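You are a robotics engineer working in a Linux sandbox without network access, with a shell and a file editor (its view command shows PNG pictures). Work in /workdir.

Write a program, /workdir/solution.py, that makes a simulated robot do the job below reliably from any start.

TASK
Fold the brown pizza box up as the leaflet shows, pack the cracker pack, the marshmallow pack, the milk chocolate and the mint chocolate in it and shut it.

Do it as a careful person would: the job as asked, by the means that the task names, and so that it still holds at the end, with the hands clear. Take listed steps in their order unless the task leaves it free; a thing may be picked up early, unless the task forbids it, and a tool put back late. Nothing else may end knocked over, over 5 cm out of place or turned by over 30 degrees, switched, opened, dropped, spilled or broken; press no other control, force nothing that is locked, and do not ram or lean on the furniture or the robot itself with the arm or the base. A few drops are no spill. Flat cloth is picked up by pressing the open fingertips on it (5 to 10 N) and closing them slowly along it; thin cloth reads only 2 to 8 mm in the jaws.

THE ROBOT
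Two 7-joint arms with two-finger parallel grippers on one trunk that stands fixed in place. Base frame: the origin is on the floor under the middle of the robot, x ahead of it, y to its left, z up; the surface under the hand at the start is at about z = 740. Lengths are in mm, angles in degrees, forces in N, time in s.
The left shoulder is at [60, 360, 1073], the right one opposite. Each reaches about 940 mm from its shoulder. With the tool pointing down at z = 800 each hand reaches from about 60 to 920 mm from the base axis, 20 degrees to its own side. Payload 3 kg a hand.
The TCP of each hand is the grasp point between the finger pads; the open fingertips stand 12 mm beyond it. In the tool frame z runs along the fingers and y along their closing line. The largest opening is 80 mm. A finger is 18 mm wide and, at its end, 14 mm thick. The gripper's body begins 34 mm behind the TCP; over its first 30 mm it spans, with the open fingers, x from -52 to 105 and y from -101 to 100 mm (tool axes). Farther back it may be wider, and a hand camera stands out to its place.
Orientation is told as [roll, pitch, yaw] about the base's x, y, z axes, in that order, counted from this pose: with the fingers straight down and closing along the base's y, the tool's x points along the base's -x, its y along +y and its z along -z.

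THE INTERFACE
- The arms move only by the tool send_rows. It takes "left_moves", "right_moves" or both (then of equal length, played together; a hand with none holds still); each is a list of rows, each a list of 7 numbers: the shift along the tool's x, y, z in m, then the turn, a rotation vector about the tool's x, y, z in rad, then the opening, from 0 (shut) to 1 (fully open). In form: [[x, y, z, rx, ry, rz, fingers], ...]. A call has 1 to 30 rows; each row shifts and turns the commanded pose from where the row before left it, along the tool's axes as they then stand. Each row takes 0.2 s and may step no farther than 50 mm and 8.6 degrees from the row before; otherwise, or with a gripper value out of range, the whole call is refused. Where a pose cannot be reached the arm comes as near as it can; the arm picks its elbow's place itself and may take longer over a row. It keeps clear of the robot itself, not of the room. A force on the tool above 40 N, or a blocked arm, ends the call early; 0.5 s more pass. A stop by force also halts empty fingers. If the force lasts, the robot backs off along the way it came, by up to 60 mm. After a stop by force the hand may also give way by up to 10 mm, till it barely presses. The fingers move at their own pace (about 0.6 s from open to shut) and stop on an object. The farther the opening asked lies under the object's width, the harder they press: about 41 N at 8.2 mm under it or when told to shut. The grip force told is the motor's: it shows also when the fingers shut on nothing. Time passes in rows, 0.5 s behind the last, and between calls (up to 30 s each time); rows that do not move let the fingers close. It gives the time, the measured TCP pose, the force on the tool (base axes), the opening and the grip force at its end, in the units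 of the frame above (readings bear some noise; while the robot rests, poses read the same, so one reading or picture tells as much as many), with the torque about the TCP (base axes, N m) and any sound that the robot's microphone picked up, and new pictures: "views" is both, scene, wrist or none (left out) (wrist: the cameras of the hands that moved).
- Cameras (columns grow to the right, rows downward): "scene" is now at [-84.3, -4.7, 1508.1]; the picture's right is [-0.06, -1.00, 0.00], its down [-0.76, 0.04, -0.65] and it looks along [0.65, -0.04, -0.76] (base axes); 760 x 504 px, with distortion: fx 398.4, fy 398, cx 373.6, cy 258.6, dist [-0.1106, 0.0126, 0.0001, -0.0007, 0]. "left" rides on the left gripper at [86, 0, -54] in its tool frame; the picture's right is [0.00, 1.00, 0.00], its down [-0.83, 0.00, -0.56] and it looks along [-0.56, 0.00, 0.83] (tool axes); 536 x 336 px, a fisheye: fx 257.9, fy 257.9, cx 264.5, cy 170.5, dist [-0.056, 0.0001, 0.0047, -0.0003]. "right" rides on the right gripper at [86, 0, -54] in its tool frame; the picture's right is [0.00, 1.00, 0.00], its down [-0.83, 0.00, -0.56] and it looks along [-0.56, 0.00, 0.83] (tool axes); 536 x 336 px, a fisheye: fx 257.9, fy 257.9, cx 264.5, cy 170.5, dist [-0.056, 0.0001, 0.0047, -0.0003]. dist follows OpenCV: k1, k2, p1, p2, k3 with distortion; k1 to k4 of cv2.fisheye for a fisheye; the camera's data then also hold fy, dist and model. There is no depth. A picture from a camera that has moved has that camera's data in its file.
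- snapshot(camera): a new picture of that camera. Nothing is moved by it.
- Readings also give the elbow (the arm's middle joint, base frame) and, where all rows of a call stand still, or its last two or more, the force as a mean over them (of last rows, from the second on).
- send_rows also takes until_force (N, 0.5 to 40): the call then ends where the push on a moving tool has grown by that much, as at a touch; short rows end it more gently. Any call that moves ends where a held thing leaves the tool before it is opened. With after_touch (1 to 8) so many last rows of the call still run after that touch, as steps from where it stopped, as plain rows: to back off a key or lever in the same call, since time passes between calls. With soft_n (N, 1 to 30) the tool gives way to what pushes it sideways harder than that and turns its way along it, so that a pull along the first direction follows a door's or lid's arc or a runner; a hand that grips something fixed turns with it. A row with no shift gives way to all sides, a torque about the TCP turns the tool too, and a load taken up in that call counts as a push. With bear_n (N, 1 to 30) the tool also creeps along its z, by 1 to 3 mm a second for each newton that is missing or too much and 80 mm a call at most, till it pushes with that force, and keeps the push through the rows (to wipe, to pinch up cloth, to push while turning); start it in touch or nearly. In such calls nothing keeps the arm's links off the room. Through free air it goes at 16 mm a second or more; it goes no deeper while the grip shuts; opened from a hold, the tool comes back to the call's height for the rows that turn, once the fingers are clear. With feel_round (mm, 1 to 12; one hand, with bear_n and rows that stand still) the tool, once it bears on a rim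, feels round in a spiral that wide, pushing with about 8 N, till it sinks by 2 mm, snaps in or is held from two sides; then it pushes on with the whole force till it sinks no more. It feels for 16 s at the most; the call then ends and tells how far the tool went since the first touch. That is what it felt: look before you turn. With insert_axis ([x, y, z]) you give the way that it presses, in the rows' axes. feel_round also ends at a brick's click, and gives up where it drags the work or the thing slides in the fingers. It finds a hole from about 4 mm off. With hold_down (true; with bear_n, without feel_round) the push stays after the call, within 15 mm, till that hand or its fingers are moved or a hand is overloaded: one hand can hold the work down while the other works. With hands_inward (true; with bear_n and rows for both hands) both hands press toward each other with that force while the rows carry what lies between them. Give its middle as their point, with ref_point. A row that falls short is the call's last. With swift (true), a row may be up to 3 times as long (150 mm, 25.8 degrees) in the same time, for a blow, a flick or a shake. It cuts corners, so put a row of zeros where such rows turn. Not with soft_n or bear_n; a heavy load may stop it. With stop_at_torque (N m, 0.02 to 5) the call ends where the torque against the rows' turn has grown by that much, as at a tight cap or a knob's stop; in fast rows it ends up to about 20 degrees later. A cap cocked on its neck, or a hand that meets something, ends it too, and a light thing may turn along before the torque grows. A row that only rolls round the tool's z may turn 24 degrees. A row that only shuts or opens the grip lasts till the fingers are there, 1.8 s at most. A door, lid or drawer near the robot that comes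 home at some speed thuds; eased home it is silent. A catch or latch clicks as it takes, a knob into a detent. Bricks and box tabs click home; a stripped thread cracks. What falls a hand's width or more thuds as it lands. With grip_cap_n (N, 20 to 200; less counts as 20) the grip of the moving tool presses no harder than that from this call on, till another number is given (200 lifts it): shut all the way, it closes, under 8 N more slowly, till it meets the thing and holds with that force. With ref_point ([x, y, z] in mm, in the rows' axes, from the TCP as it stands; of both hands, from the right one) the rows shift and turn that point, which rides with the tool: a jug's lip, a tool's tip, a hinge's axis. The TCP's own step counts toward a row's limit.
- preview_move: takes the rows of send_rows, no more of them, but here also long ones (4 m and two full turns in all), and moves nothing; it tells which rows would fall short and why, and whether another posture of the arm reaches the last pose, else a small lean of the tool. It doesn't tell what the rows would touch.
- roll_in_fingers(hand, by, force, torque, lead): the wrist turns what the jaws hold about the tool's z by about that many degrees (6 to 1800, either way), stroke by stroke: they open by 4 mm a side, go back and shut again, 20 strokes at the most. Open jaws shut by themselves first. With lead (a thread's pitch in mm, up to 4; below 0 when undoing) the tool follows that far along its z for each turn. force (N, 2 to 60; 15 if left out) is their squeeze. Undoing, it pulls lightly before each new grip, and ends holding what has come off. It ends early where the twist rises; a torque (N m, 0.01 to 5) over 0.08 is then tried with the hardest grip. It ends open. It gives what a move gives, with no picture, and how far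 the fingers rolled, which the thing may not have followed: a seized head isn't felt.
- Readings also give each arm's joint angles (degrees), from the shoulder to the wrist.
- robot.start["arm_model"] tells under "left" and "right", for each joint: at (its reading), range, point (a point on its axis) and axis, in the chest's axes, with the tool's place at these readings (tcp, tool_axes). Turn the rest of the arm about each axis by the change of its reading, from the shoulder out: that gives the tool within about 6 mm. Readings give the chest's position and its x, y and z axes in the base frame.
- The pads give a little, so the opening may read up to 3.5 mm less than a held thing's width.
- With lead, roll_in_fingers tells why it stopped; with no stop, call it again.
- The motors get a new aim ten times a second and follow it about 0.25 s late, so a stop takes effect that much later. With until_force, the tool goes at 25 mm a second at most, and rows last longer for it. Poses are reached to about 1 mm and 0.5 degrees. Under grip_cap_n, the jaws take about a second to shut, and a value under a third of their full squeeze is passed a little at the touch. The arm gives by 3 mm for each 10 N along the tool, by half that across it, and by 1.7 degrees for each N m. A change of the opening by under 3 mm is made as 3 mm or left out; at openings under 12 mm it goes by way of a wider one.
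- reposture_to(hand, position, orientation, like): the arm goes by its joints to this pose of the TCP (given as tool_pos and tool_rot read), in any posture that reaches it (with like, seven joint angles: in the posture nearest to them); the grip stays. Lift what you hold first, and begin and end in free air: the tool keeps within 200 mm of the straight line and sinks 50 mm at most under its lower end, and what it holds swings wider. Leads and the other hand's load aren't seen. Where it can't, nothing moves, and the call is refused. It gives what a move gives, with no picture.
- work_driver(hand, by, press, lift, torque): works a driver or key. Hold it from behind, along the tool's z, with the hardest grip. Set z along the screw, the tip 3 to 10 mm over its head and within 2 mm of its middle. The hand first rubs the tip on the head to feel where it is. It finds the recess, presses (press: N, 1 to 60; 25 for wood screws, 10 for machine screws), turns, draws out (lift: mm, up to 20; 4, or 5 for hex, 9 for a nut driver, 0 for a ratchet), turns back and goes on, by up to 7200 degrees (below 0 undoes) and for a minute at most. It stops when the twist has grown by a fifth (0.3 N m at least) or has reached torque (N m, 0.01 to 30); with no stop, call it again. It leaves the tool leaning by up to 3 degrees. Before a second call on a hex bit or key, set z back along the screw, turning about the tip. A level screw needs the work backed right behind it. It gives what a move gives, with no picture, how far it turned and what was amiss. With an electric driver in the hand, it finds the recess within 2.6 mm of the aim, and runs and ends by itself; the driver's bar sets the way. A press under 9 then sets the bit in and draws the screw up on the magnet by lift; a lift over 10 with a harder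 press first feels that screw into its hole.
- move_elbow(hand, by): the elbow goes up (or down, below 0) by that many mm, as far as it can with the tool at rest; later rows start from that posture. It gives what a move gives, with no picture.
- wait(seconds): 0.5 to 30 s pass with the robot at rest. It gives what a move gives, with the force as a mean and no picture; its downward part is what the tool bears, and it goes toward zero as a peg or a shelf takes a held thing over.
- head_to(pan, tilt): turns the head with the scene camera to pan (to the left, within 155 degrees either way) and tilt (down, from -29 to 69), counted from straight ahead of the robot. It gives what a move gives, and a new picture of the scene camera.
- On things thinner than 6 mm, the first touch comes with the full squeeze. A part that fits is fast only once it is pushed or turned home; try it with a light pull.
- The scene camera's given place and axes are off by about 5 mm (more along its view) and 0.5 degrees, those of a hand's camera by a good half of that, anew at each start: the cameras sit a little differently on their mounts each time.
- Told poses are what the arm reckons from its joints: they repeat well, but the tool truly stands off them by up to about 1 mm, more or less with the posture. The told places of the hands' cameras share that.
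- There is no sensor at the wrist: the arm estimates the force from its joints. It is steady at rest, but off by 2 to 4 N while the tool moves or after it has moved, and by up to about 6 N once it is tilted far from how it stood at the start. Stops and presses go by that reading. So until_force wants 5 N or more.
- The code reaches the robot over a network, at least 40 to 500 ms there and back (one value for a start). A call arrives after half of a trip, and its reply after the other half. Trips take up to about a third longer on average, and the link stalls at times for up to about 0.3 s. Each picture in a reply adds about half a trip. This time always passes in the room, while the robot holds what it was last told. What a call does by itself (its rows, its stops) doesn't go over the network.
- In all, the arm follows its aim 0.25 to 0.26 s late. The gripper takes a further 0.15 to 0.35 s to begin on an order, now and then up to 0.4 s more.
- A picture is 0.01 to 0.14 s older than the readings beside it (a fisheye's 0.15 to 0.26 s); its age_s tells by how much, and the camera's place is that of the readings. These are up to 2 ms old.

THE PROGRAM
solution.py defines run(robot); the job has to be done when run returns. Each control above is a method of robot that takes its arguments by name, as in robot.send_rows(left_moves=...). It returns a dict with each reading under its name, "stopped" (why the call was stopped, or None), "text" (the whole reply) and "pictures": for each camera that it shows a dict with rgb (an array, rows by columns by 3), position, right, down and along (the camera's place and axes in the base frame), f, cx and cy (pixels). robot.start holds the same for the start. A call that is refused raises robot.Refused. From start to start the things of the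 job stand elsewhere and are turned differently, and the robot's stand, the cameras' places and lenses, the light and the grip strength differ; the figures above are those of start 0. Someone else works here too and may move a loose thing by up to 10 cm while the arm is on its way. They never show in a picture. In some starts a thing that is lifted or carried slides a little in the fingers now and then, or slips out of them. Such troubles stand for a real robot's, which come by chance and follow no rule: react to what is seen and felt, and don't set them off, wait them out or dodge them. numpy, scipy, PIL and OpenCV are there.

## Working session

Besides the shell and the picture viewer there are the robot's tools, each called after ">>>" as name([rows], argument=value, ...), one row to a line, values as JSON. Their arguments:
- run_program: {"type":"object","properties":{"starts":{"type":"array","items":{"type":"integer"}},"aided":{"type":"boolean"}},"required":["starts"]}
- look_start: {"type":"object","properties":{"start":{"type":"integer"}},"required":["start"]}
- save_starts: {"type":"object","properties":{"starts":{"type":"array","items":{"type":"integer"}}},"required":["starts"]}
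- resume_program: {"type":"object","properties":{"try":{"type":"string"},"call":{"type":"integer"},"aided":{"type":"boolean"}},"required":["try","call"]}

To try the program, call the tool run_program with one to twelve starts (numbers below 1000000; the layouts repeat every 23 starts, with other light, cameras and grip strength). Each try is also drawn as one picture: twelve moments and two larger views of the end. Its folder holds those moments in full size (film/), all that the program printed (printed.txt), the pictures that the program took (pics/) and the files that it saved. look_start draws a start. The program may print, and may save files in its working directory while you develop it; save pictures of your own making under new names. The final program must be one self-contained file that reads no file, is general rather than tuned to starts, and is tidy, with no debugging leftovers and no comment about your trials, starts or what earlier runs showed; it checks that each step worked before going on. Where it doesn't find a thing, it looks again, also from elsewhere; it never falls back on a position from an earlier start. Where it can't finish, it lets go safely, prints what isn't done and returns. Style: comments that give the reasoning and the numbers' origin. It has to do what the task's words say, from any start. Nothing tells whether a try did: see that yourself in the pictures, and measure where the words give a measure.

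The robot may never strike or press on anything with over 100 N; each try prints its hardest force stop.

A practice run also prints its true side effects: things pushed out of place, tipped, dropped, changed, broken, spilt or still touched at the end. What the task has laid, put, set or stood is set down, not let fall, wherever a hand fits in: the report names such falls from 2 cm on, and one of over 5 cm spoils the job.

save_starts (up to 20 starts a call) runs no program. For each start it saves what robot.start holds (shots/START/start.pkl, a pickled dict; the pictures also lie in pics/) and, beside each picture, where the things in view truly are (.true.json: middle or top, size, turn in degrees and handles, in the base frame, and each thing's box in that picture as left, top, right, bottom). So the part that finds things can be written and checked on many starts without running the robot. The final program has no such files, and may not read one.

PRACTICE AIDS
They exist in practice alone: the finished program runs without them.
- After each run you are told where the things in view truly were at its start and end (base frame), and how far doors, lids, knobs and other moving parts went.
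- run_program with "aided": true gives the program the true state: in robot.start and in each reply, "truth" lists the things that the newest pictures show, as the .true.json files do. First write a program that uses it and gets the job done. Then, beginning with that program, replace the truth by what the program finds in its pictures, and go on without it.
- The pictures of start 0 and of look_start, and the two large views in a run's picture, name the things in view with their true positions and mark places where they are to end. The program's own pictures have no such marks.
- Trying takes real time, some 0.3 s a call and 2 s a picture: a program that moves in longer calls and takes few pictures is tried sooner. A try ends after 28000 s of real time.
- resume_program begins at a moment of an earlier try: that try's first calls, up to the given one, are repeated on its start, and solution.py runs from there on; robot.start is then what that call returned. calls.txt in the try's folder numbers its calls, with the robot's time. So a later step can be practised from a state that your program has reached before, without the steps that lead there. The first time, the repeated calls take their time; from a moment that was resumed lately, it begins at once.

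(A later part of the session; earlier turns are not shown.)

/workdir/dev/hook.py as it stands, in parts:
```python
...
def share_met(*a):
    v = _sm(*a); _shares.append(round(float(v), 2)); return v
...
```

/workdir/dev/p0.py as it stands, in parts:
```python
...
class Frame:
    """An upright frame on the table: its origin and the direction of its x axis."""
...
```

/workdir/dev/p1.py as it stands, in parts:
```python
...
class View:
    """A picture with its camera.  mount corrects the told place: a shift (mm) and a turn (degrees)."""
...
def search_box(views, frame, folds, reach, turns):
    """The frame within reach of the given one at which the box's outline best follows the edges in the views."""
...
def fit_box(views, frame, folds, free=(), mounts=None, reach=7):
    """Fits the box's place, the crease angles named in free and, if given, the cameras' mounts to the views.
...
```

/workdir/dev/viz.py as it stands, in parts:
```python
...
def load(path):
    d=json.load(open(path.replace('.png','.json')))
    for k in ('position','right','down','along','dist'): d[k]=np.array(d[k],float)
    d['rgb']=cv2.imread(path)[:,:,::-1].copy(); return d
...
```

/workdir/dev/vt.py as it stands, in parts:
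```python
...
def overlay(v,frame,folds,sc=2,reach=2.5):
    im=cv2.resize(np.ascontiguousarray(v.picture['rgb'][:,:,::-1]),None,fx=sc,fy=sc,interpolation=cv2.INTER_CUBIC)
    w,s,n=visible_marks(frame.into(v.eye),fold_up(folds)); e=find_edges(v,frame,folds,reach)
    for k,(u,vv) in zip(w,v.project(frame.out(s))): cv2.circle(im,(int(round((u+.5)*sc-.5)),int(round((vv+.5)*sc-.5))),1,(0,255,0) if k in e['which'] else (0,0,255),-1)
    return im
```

```bash
cd /workdir; awk '/>> shut/{c=1} c' runs/058_start38/log.txt | cut -c1-420 | sed -e 's/ o0.0//g; s/the force on the tool passed.*//' | grep -v snapshot; echo; awk '/>> lower_lid/{c=1} c' runs/058_start41/log.txt | cut -c1-120 | sed -e 's/ o0.0//g' | grep -v snapshot | head -24; ls runs/058_start38/film; python3 dev/mont.py 058_start38 'pics/*.png' 3 1 -6:
```

```text
  >> shut
    >> look
314 t589 L6R6 | [-130, 40, 232] F[0, 0, -3] o79.8 | [129, 39, 233] F[4, 1, -1] o79.4 
315 t590 reposture_to left | [-130, 41, 232] F[0, 0, -1] o79.8 | [130, 39, 233] F[3, 2, -1] o79.4 [-45, 31, 85, 128, -38, 56, -26] 
316 t594 reposture_to right | [-130, 40, 232] F[-1, -1, -1] o79.8 | [130, 40, 232] F[1, -1, -1] o79.4 [-77, 52, 101, 139, -56, 68, -31] 
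      >> locate
318 t594 ['shut'] box [445, -82, -89] err [-2.2, -0.8, -0.9] share [0.62] true {'right side': 89, 'right back ear': 84, 'right front ear': 90, 'front wall': 89, 'left side': 89, 'wall top': 87, 'left back ear': 86, 'left front ear': 90, 'inner wall': 92} est {'left side': 89, 'right side': 89, 'left front ear': 90, 'right back ear': 83, 'left back ear': 88, 'right front ear': 90, 'front': 90, 'top': 86, 'inner': 94, 
    >> keep_place
    >> clamp
319 t597 L7 | [-85, -81, 86] F[-2, 1, -3] o29.6 | [129, 39, 232] F[2, 3, 0] o79.4  LIMl6=-27
320 t599 L4 | [-43, -81, 43] F[-1, 1, -4] o29.6 | [129, 39, 232] F[0, 4, 0] o79.4  LIMl6=-30
321 t600 L2 | [-43, -81, 43] F[0, 1, -4] o9.1 | [129, 39, 232] F[0, 4, 1] o79.4  LIMl6=-30
    >> raise_back
322 t602 R9 | [-43, -81, 43] F[1, 1, -4] o9.1 | [0, 305, 92] F[-1, 1, 0] o33.8  LIMl6=-31
323 t604 R5 | [-43, -81, 43] F[0, 2, -4] o9.1 | [-1, 305, 28] F[0, 2, 1] o33.8  LIMl6=-30
324 t605 R4 | [-43, -81, 43] F[-2, -1, -4] o9.1 | [-1, 293, 32] F[1, 7, -1] o34.2  LIMl6=-30
325 t606 R1 | [-43, -81, 43] F[-1, 1, -4] o9.1 | [-1, 292, 33] F[1, 3, 2] o2.7  LIMl6=-30
326 t612 R22 | [-42, -81, 44] F[2, 0, -3] o9.5 | [-2, 53, 229] F[-5, 5, 2] o2.7  LIMl6=-30
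327 t614 wait  | [-42, -81, 44] F[3, 0, -3] o9.1 | [-2, 53, 229] F[-4, 5, 2] o2.7  LIMl6=-30
328 t618 R11 | [-42, -81, 43] F[-1, 0, -4] o9.1 | [0, 258, 148] F[0, 2, -1] o2.7  LIMl6=-30
329 t620 R2 | [-43, -81, 43] F[-2, -1, -4] o9.1 | [-1, 258, 148] F[2, 2, 0] o79.4  LIMl6=-30
330 t621 R3 | [-43, -81, 43] F[-2, -1, -4] o9.1 | [-1, 257, 125] F[0, 1, 0] o79.4  LIMl6=-30
331 t623 L2 | [-43, -81, 43] F[-2, -1, -4] o30.4 | [-1, 257, 124] F[1, 2, 1] o79.4  LIMl6=-30
332 t624 L2 | [-79, -80, 79] F[-1, 2, -4] o30.4 | [-1, 257, 124] F[1, 2, 0] o79.4  LIMl6=-28
    >> lower_lid
333 t625 L2 | [-76, -87, 73] F[0, 0, -3] | [-1, 257, 124] F[0, 1, 1] o79.4  LIMl6=-33
334 t626 L5 | [-76, -87, 64] F[-1, -1, 10] | [-1, 257, 124] F[0, 1, 1] o79.4  LIMl6=-33
335 t633 R30 | [-76, -87, 64] F[-1, 0, 10] | [-1, -32, 188] F[0, 6, 0] o79.8  LIMl6=-33
336 t635 R6 | [-76, -87, 64] F[-1, -1, 10] | [0, -66, 162] F[1, 5, 0] o79.8  LIMl6=-33
337 t636 L3 | [-126, -88, 85] F[0, 1, -4] | [0, -66, 162] F[2, 3, 2] o79.4  LIMl6=-28
338 t637 R4 | [-126, -88, 85] F[0, 2, -4] | [0, -78, 139] F[1, 2, 2] o79.4  LIMl6=-28
    >> tuck_flap
339 t640 L12 | [-33, 120, 38] F[0, 2, -2] | [0, -78, 140] F[-1, 1, -1] o79.4 
340 t642 L4 | [-33, 107, 37] F[0, 1, -1] | [0, -78, 140] F[0, 1, -1] o79.4 
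341 t644 R8 | [-35, 112, 38] F[-2, 13, -5] | [-1, -41, 126] F[4, -13, 8] o80.2 
      MOVED brown pizza box [450, -79, 743] [466, -75, 741] since 341 tilt 0
      MOVED cracker pack [497, -80, 755] [512, -74, 754] since 341 tilt 0
      MOVED marshmallow pack [426, -80, 757] [441, -76, 755] since 341 tilt 0
      MOVED milk chocolate [495, -83, 774] [511, -76, 773] since 341 tilt 0
      MOVED mint chocolate [424, -79, 777] [439, -75, 775] since 341 tilt 0
342 t648 R28 | [-42, 126, 38] F[0, 8, -2] | [-3, -41, 90] F[1, -2, 5] o80.2 stopped in row 16 (right hand): 
343 t649 L19R19 | [-43, 128, 37] F[-1, 9, -2] | [-1, -39, 91] F[2, -6, 2] o80.2 stopped in row 6 (left hand): 
344 t651 L19R19 | [-43, 127, 38] F[-1, 8, -5] | [-1, -40, 91] F[2, -4, 2] o80.2 stopped in row 6 (left hand): 
   !! tuck_flap Trouble('stopped in row 6 (left hand): 
    >> let_go
      MOVED brown pizza box [467, -75, 741] [453, -58, 762] since 344 tilt 14
      MOVED cracker pack [513, -73, 754] [500, -47, 763] since 344 tilt 14
      MOVED marshmallow pack [442, -76, 755] [433, -63, 781] since 344 tilt 14
      MOVED milk chocolate [512, -75, 773] [504, -49, 781] since 344 tilt 14
      MOVED mint chocolate [440, -76, 775] [436, -61, 800] since 344 tilt 14
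345 t653 L3R3 | [-46, 132, 37] F[-3, 19, -6] o78.3 | [-2, -43, 92] F[3, -14, 7] o80.2 
      MOVED brown pizza box [453, -58, 762] [453, -49, 741] since 345 tilt 0
      MOVED cracker pack [500, -47, 763] [500, -39, 754] since 345 tilt 0
      MOVED marshmallow pack [433, -63, 781] [430, -55, 755] since 345 tilt 0
      MOVED milk chocolate [504, -49, 781] [499, -41, 773] since 345 tilt 0
      MOVED mint chocolate [436, -61, 800] [429, -54, 775] since 345 tilt 0
346 t655 L5R5 | [-61, 146, 79] F[0, 2, -4] o80.2 | [-1, -40, 140] F[-1, 3, -3] o79.4 
    >> look
347 t656 L2 | [-61, 146, 118] F[0, 3, -2] o80.2 | [-1, -40, 140] F[-1, 4, -3] o79.4 
348 t657 L5R5 | [-129, 40, 231] F[-1, 2, -1] o80.2 | [132, 41, 231] F[2, 2, -2] o79.4 
349 t659 reposture_to left | [-130, 40, 232] F[0, 0, 0] o80.2 | [131, 41, 231] F[2, 3, -1] o79.4 [-45, 33, 85, 128, -40, 57, -25] 
350 t660 reposture_to right | [-130, 40, 232] F[1, 1, 0] o80.2 | [130, 40, 232] F[3, 3, -1] o79.4 [-78, 48, 101, 140, -54, 65, -33] 
      >> locate
   !! locate Trouble('the box is not to be seen')
352 t660 ['shut'] box [445, -82, -89] err [-33.1, 8.7, 13.1] share [0.17, 0.11] true {'right side': 89, 'back wall': 52, 'right front ear': 90, 'left side': 89, 'wall top': 87, 'left back ear': 87, 'right lid wing': 88, 'lid': 52, 'left lid wing': 88, 'lid flap': 25} est {'left side': 89, 'right side': 89, 'left front ear': 90, 'right back ear': 83, 'left back ear': 88, 'right front ear': 90, 'front': 90, 'top': 86, 
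353 t665 reposture_to left | [-482, 33, 300] F[-1, 1, -3] o80.2 | [130, 40, 232] F[2, 3, -1] o79.4 [-5, -22, 0, 146, 0, 55, -6] 
354 t669 reposture_to right | [-481, 33, 300] F[0, 0, -2] o80.2 | [318, 20, 300] F[0, 3, -2] o79.4 [-6, -21, 0, 146, 0, 56, -6] 
356 t672 L9R9 | [-130, 40, 301] F[0, 1, -2] o80.2 | [130, 40, 302] F[4, 3, 0] o79.4 
357 t674 reposture_to left | [-131, 40, 302] F[0, 0, -1] o80.2 | [130, 40, 302] F[2, 3, 0] o79.4 [-53, 32, 97, 124, -36, 66, -27] 
358 t679 reposture_to right | [-130, 40, 302] F[0, 1, -1] o80.2 | [130, 40, 302] F[1, 5, -1] o79.4 [-81, 50, 111, 135, -48, 74, -35] 
      >> locate
   !! locate Trouble('the box is not to be seen')
360 t679 ['shut'] box [445, -82, -89] err [-33.1, 8.7, 13.1] share [0.08, 0.07] true {'right side': 89, 'right back ear': 86, 'back wall': 52, 'left side': 89, 'wall top': 87, 'left back ear': 87, 'right lid wing': 88, 'lid': 53, 'left lid wing': 88, 'lid flap': 25} est {'left side': 89, 'right side': 89, 'left front ear': 90, 'right back ear': 83, 'left back ear': 88, 'right front ear': 90, 'front': 90, 'top': 86, '
   !! look Trouble('the box is not to be seen')
   !! shut Trouble('the box is not to be seen')
  >> let_go
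361 t686 L3R3 | [-130, 40, 302] F[0, 1, -1] o80.2 | [130, 40, 302] F[1, 5, -1] o79.4 
362 t687 L1R1 | [-130, 40, 302] F[1, 1, -1] o80.2 | [130, 40, 302] F[1, 5, -1] o79.4 
363 t690 reposture_to left | [-481, 33, 300] F[-1, 1, -2] o80.2 | [130, 40, 302] F[3, 2, -1] o79.4 [-6, -21, 0, 146, 0, 56, -5] 
364 t694 reposture_to right | [-482, 33, 300] F[-1, 1, -2] o80.2 | [318, 20, 300] F[0, 4, -1] o79.4 [-5, -22, 0, 146, 0, 55, -5] 

    >> lower_lid
351 t658 L2 | [-77, -87, 72] F[-1, -2, 1] | [-1, 255, 123] F[0, 1, 2] o79.6  LIMl6=-29
352 t659 L5 | [-77, -87, 64] F[-3, -2, 14] | [-1, 255, 124] F[1, 2, 2] o79.6  LIMl6=-28
353 t666 R30 | [-77, -87, 64] F[-3, -1, 13] | [0, -32, 189] F[1, 3, 1] o79.9  LIMl6=-28
354 t668 R6 | [-77, -87, 64] F[-3, -1, 13] | [1, -68, 162] F[0, 2, 2] o79.9  LIMl6=-28
355 t669 L3 | [-127, -88, 85] F[-2, 0, 0] | [1, -67, 162] F[1, 2, 1] o79.9  LIMl6=-25
356 t670 R4 | [-127, -87, 84] F[-3, -1, 0] | [0, -79, 139] F[0, 1, 1] o79.6 
    >> tuck_flap
357 t673 L12 | [-35, 120, 37] F[-2, 1, -1] | [0, -79, 140] F[0, 1, -1] o79.9 
358 t675 L4 | [-35, 107, 37] F[-2, 0, 0] | [0, -79, 140] F[0, 0, -1] o79.6 
359 t677 R8 | [-34, 107, 37] F[-2, 1, 0] | [0, -39, 124] F[1, -2, 0] o79.6 
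360 t683 R28 | [-34, 107, 37] F[-2, 1, 0] | [0, -33, 72] F[0, 1, 3] o79.9 
361 t685 R6 | [-34, 107, 37] F[-2, 1, 1] | [0, -53, 80] F[0, 1, -2] o79.6 
362 t688 R11 | [-34, 107, 37] F[-2, 0, 0] | [0, -53, 61] F[0, 0, 3] o79.6 
363 t690 L10R10 | [-35, 129, 45] F[-3, -2, 0] | [1, -40, 112] F[0, 2, -3] o79.6 
364 t692 L3R3 | [-130, 138, 104] F[-1, -1, 0] | [1, -23, 184] F[2, 1, -3] o79.6 
    >> look
365 t693 L1 | [-130, 140, 120] F[-1, -1, -2] | [0, -23, 184] F[2, 1, -2] o79.6 
366 t694 L5R5 | [-130, 38, 232] F[-1, -1, 0] o79.6 | [130, 39, 231] F[1, 1, 0] o79.6 
367 t696 reposture_to left | [-130, 40, 232] F[0, 0, 0] o79.6 | [130, 39, 231] F[2, 1, 0] o79.6 [-32, 35, 76, 118, -41, 
368 t697 reposture_to right | [-130, 40, 232] F[-1, -1, 0] o79.6 | [130, 40, 232] F[1, 0, 1] o79.6 [-80, 48, 99, 137, -5
      >> locate
370 t697 ['shut'] box [472, -118, -90] err [-0.5, -0.7, -0.2] share [0.68, 0.41] true {'right lid wing': 89, 'right back
    >> measure lid
00_0s.png
01_17s.png
02_59s.png
03_83s.png
04_109s.png
05_166s.png
06_209s.png
07_301s.png
08_372s.png
09_464s.png
10_644s.png
11_694s.png
48 files
```

View /tmp/a.png

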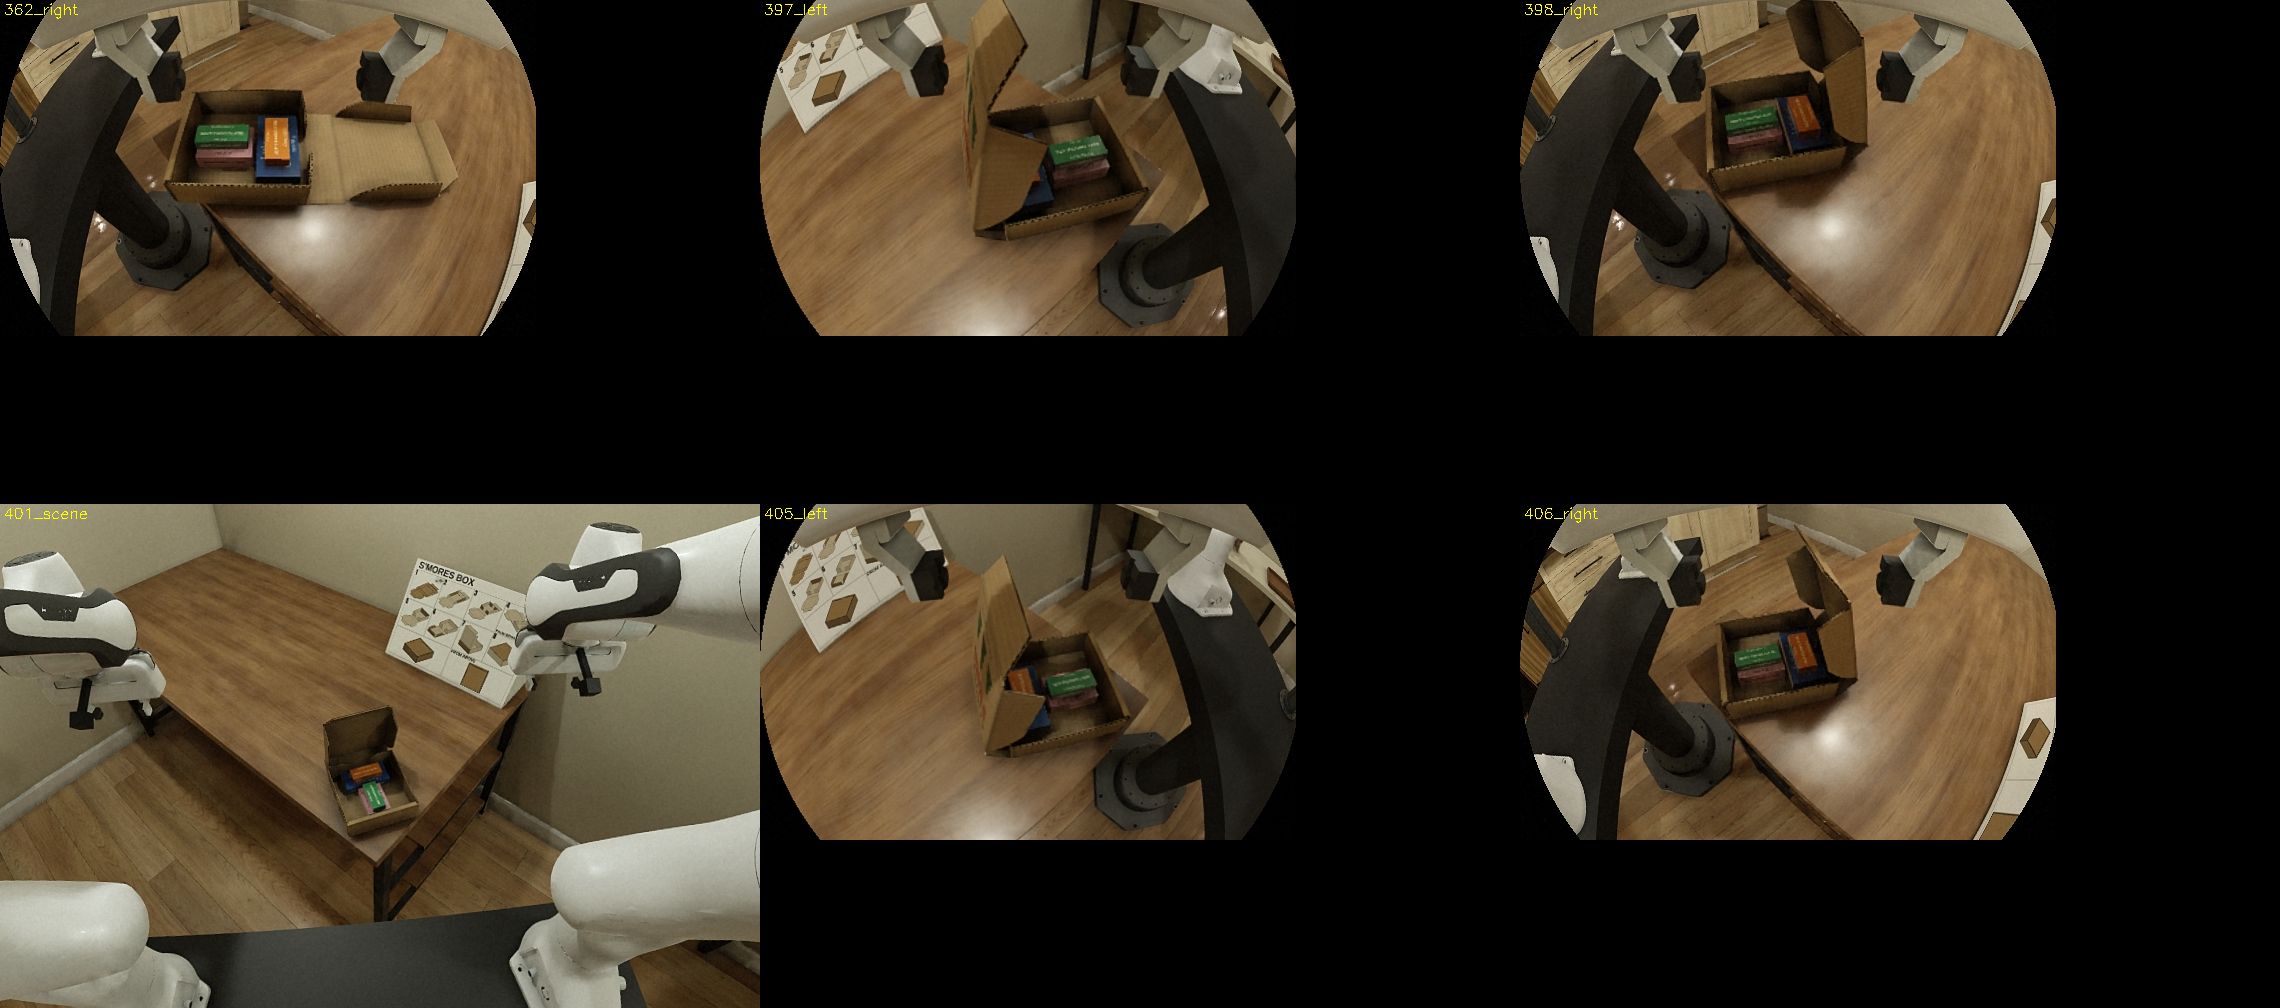

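```bash
cd /workdir; for f in runs/05[578]_*/log.txt; do echo -n "$(basename $(dirname $f)) "; grep -E "measured flap" $f | awk '{printf "%s/%s ",$3,$5}'; grep -E "\['(fold_flap|pack|shut)'\] box" $f | sed -e 's/ est .*//' | grep -o "'lid flap': [0-9]*" | awk '{printf "%s ",$3}' ; awk '/>> tuck_flap/{c=1;n=0;next} c&&/^[0-9]/{n++; if(n==3||n==4) printf "%s", $0; if(n==4)c=0}' $f | grep -oE "\| \[[-0-9, ]*\] F\[[-0-9, ]*\] o(79|80|78)" | sed -e 's/ o.*//' | tr '\n' ' '; echo; done; cp runs/058_start38/film/10_644s.png /tmp/b.png
```

```text
055_start1 51/0.64 | [0, -37, 124] F[0, 3, 1] | [0, -31, 72] F[0, 1, 2] 
055_start11 57/0.63 | [1, -37, 124] F[0, -1, 1] | [1, -31, 73] F[0, 0, 3] 
055_start14 54/0.66 | [0, -38, 125] F[-3, -1, 0] | [0, -32, 73] F[-1, -3, 3] 
055_start21 57/0.56 | [0, -36, 125] F[-1, 1, 0] | [0, -31, 73] F[1, -1, 4] 
057_start48 57/0.45 | [0, -37, 125] F[1, -1, 2] | [0, -32, 72] F[1, -2, 3] 
057_start49 57/0.52 | [0, -37, 124] F[-1, 0, 2] | [0, -32, 73] F[1, 0, 3] 
057_start51 
057_start53 51/0.57 | [0, -37, 125] F[0, 1, 2] | [1, -31, 73] F[1, -2, 4] 
057_start55 51/0.63 | [-1, -37, 125] F[0, 0, 0] | [-1, -31, 73] F[0, 0, 2] 
057_start62 48/0.45 | [0, -38, 125] F[-1, -5, -1] | [0, -31, 74] F[-1, -4, 1] 
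057_start65 57/0.53 | [-1, -37, 125] F[1, 0, 2] | [-1, -32, 73] F[0, -1, 1] 
057_start68 54/0.51 86 | [0, -38, 126] F[2, -1, 1] | [0, -32, 73] F[0, -2, 3] 
058_start31 51/0.6 | [0, -37, 126] F[0, 2, 1] | [0, -31, 74] F[1, -1, 2] 
058_start33 54/0.69 | [0, -37, 126] F[-1, 0, 3] | [0, -31, 74] F[0, -1, 5] 
058_start35 51/0.55 | [-1, -36, 125] F[0, 1, 3] | [-1, -31, 72] F[-1, 0, 4] 
058_start36 54/0.58 | [0, -37, 125] F[2, 0, -1] | [0, -32, 74] F[2, -1, 3] 
058_start38 48/0.46 25 25 | [-1, -41, 126] F[4, -13, 8] | [-3, -41, 90] F[1, -2, 5] 
058_start41 51/0.38 | [0, -39, 124] F[1, -2, 0] | [0, -33, 72] F[0, 1, 3] 
058_start43 57/0.46 | [1, -38, 124] F[-1, 0, 2] | [1, -32, 72] F[-2, -1, 3] 
058_start74 57/0.46 | [0, -37, 126] F[1, -1, 0] | [0, -31, 74] F[0, -1, 2] 
```

View /workdir/runs/058_start38/film/10_644s.png

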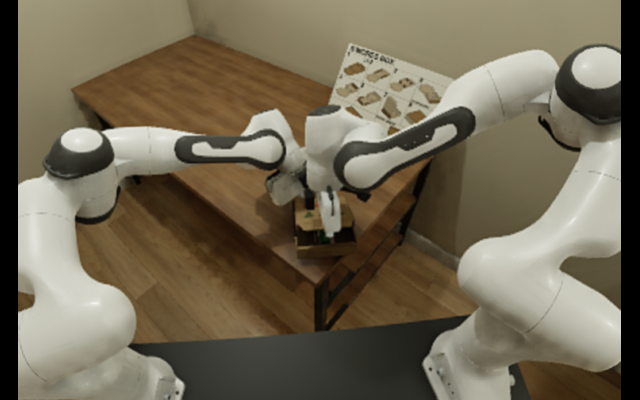

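```bash
cd /workdir; cat > /tmp/t3.py <<'E'
import pickle,time
exec(open('/workdir/dev/vt.py').read())
L=pickle.load(open('/workdir/runs/058_start38/looks.pkl','rb'))
ims=[]
for l in L[-2:]:
    views=[View(n,p,l['mounts'][n]) for n,p in l['pics']]
    tf=Frame(453,-49,740,-76)
    for fo in (l['folds'],{**l['folds'],'back':52,'lid':52.5,'flap':25}):
        f,_,c=fit_box(views,tf,fo)
        print([v.name for v in views],f.origin,round(f.yaw,1),round(share_met(c),2),{k:tuple(map(int,v)) for k,v in c.items() if v[1]})
        s=search_box(views,Frame(*l['box']),fo,120,range(-45,46,2)); print('   search',s.origin,s.yaw)
    ims+=[overlay(v,f,fo,2)[::-1,::-1][:672,150:950] for v in views[-2:]]
cv2.imwrite('/tmp/a.png',np.vstack([np.hstack(ims[:2]),np.hstack(ims[2:])]))
E
python3 /tmp/t3.py
```

```text
['left', 'right'] [453.5 -52.4 740. ] -75.2 0.27 {'floor': (0, 8), 'front': (8, 26), 'top': (63, 104), 'inner': (37, 87), 'back': (1, 34), 'lid': (0, 7), 'flap': (2, 43), 'left side': (0, 22), 'left front ear': (6, 22), 'left back ear': (0, 25), 'left tab': (4, 15), 'left wing': (0, 24), 'right side': (9, 30), 'right front ear': (7, 20), 'right back ear': (0, 14), 'right tab': (1, 8), 'right wing': (0, 17)}
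   search [468.48 -57.85 740.  ] -80.1071223681207
['left', 'right'] [453.26 -52.54 740.  ] -75.9 0.3 {'floor': (0, 8), 'front': (1, 5), 'top': (66, 104), 'inner': (34, 88), 'back': (3, 27), 'lid': (0, 24), 'flap': (6, 46), 'left side': (2, 23), 'left front ear': (7, 19), 'left back ear': (1, 22), 'left tab': (4, 15), 'left wing': (0, 18), 'right side': (10, 30), 'right front ear': (4, 18), 'right back ear': (0, 10), 'right tab': (0, 8), 'right wing': (13, 33)}
   search [468.44 -54.85 740.  ] -78.1071223681207
['scene', 'left', 'right'] [452.57 -48.1  740.  ] -75.0 0.27 {'floor': (19, 53), 'front': (27, 31), 'top': (66, 108), 'inner': (39, 119), 'back': (3, 50), 'lid': (1, 33), 'flap': (10, 141), 'left side': (23, 49), 'left front ear': (8, 25), 'left back ear': (5, 40), 'left tab': (0, 15), 'left wing': (3, 41), 'right side': (2, 23), 'right front ear': (11, 23), 'right back ear': (2, 40), 'right tab': (2, 11), 'right wing': (0, 20)}
   search [ 542.72 -200.71  740.  ] -126.1071223681207
['scene', 'left', 'right'] [452.74 -48.22 740.  ] -75.0 0.3 {'floor': (19, 49), 'front': (27, 53), 'top': (66, 108), 'inner': (40, 119), 'back': (4, 70), 'lid': (2, 30), 'flap': (14, 83), 'left side': (24, 49), 'left front ear': (9, 25), 'left back ear': (2, 34), 'left tab': (0, 15), 'left wing': (5, 29), 'right side': (2, 24), 'right front ear': (11, 23), 'right back ear': (2, 29), 'right tab': (2, 11), 'right wing': (0, 14)}
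   search [ 509.72 -201.23  740.  ] -50.1071223681207
```

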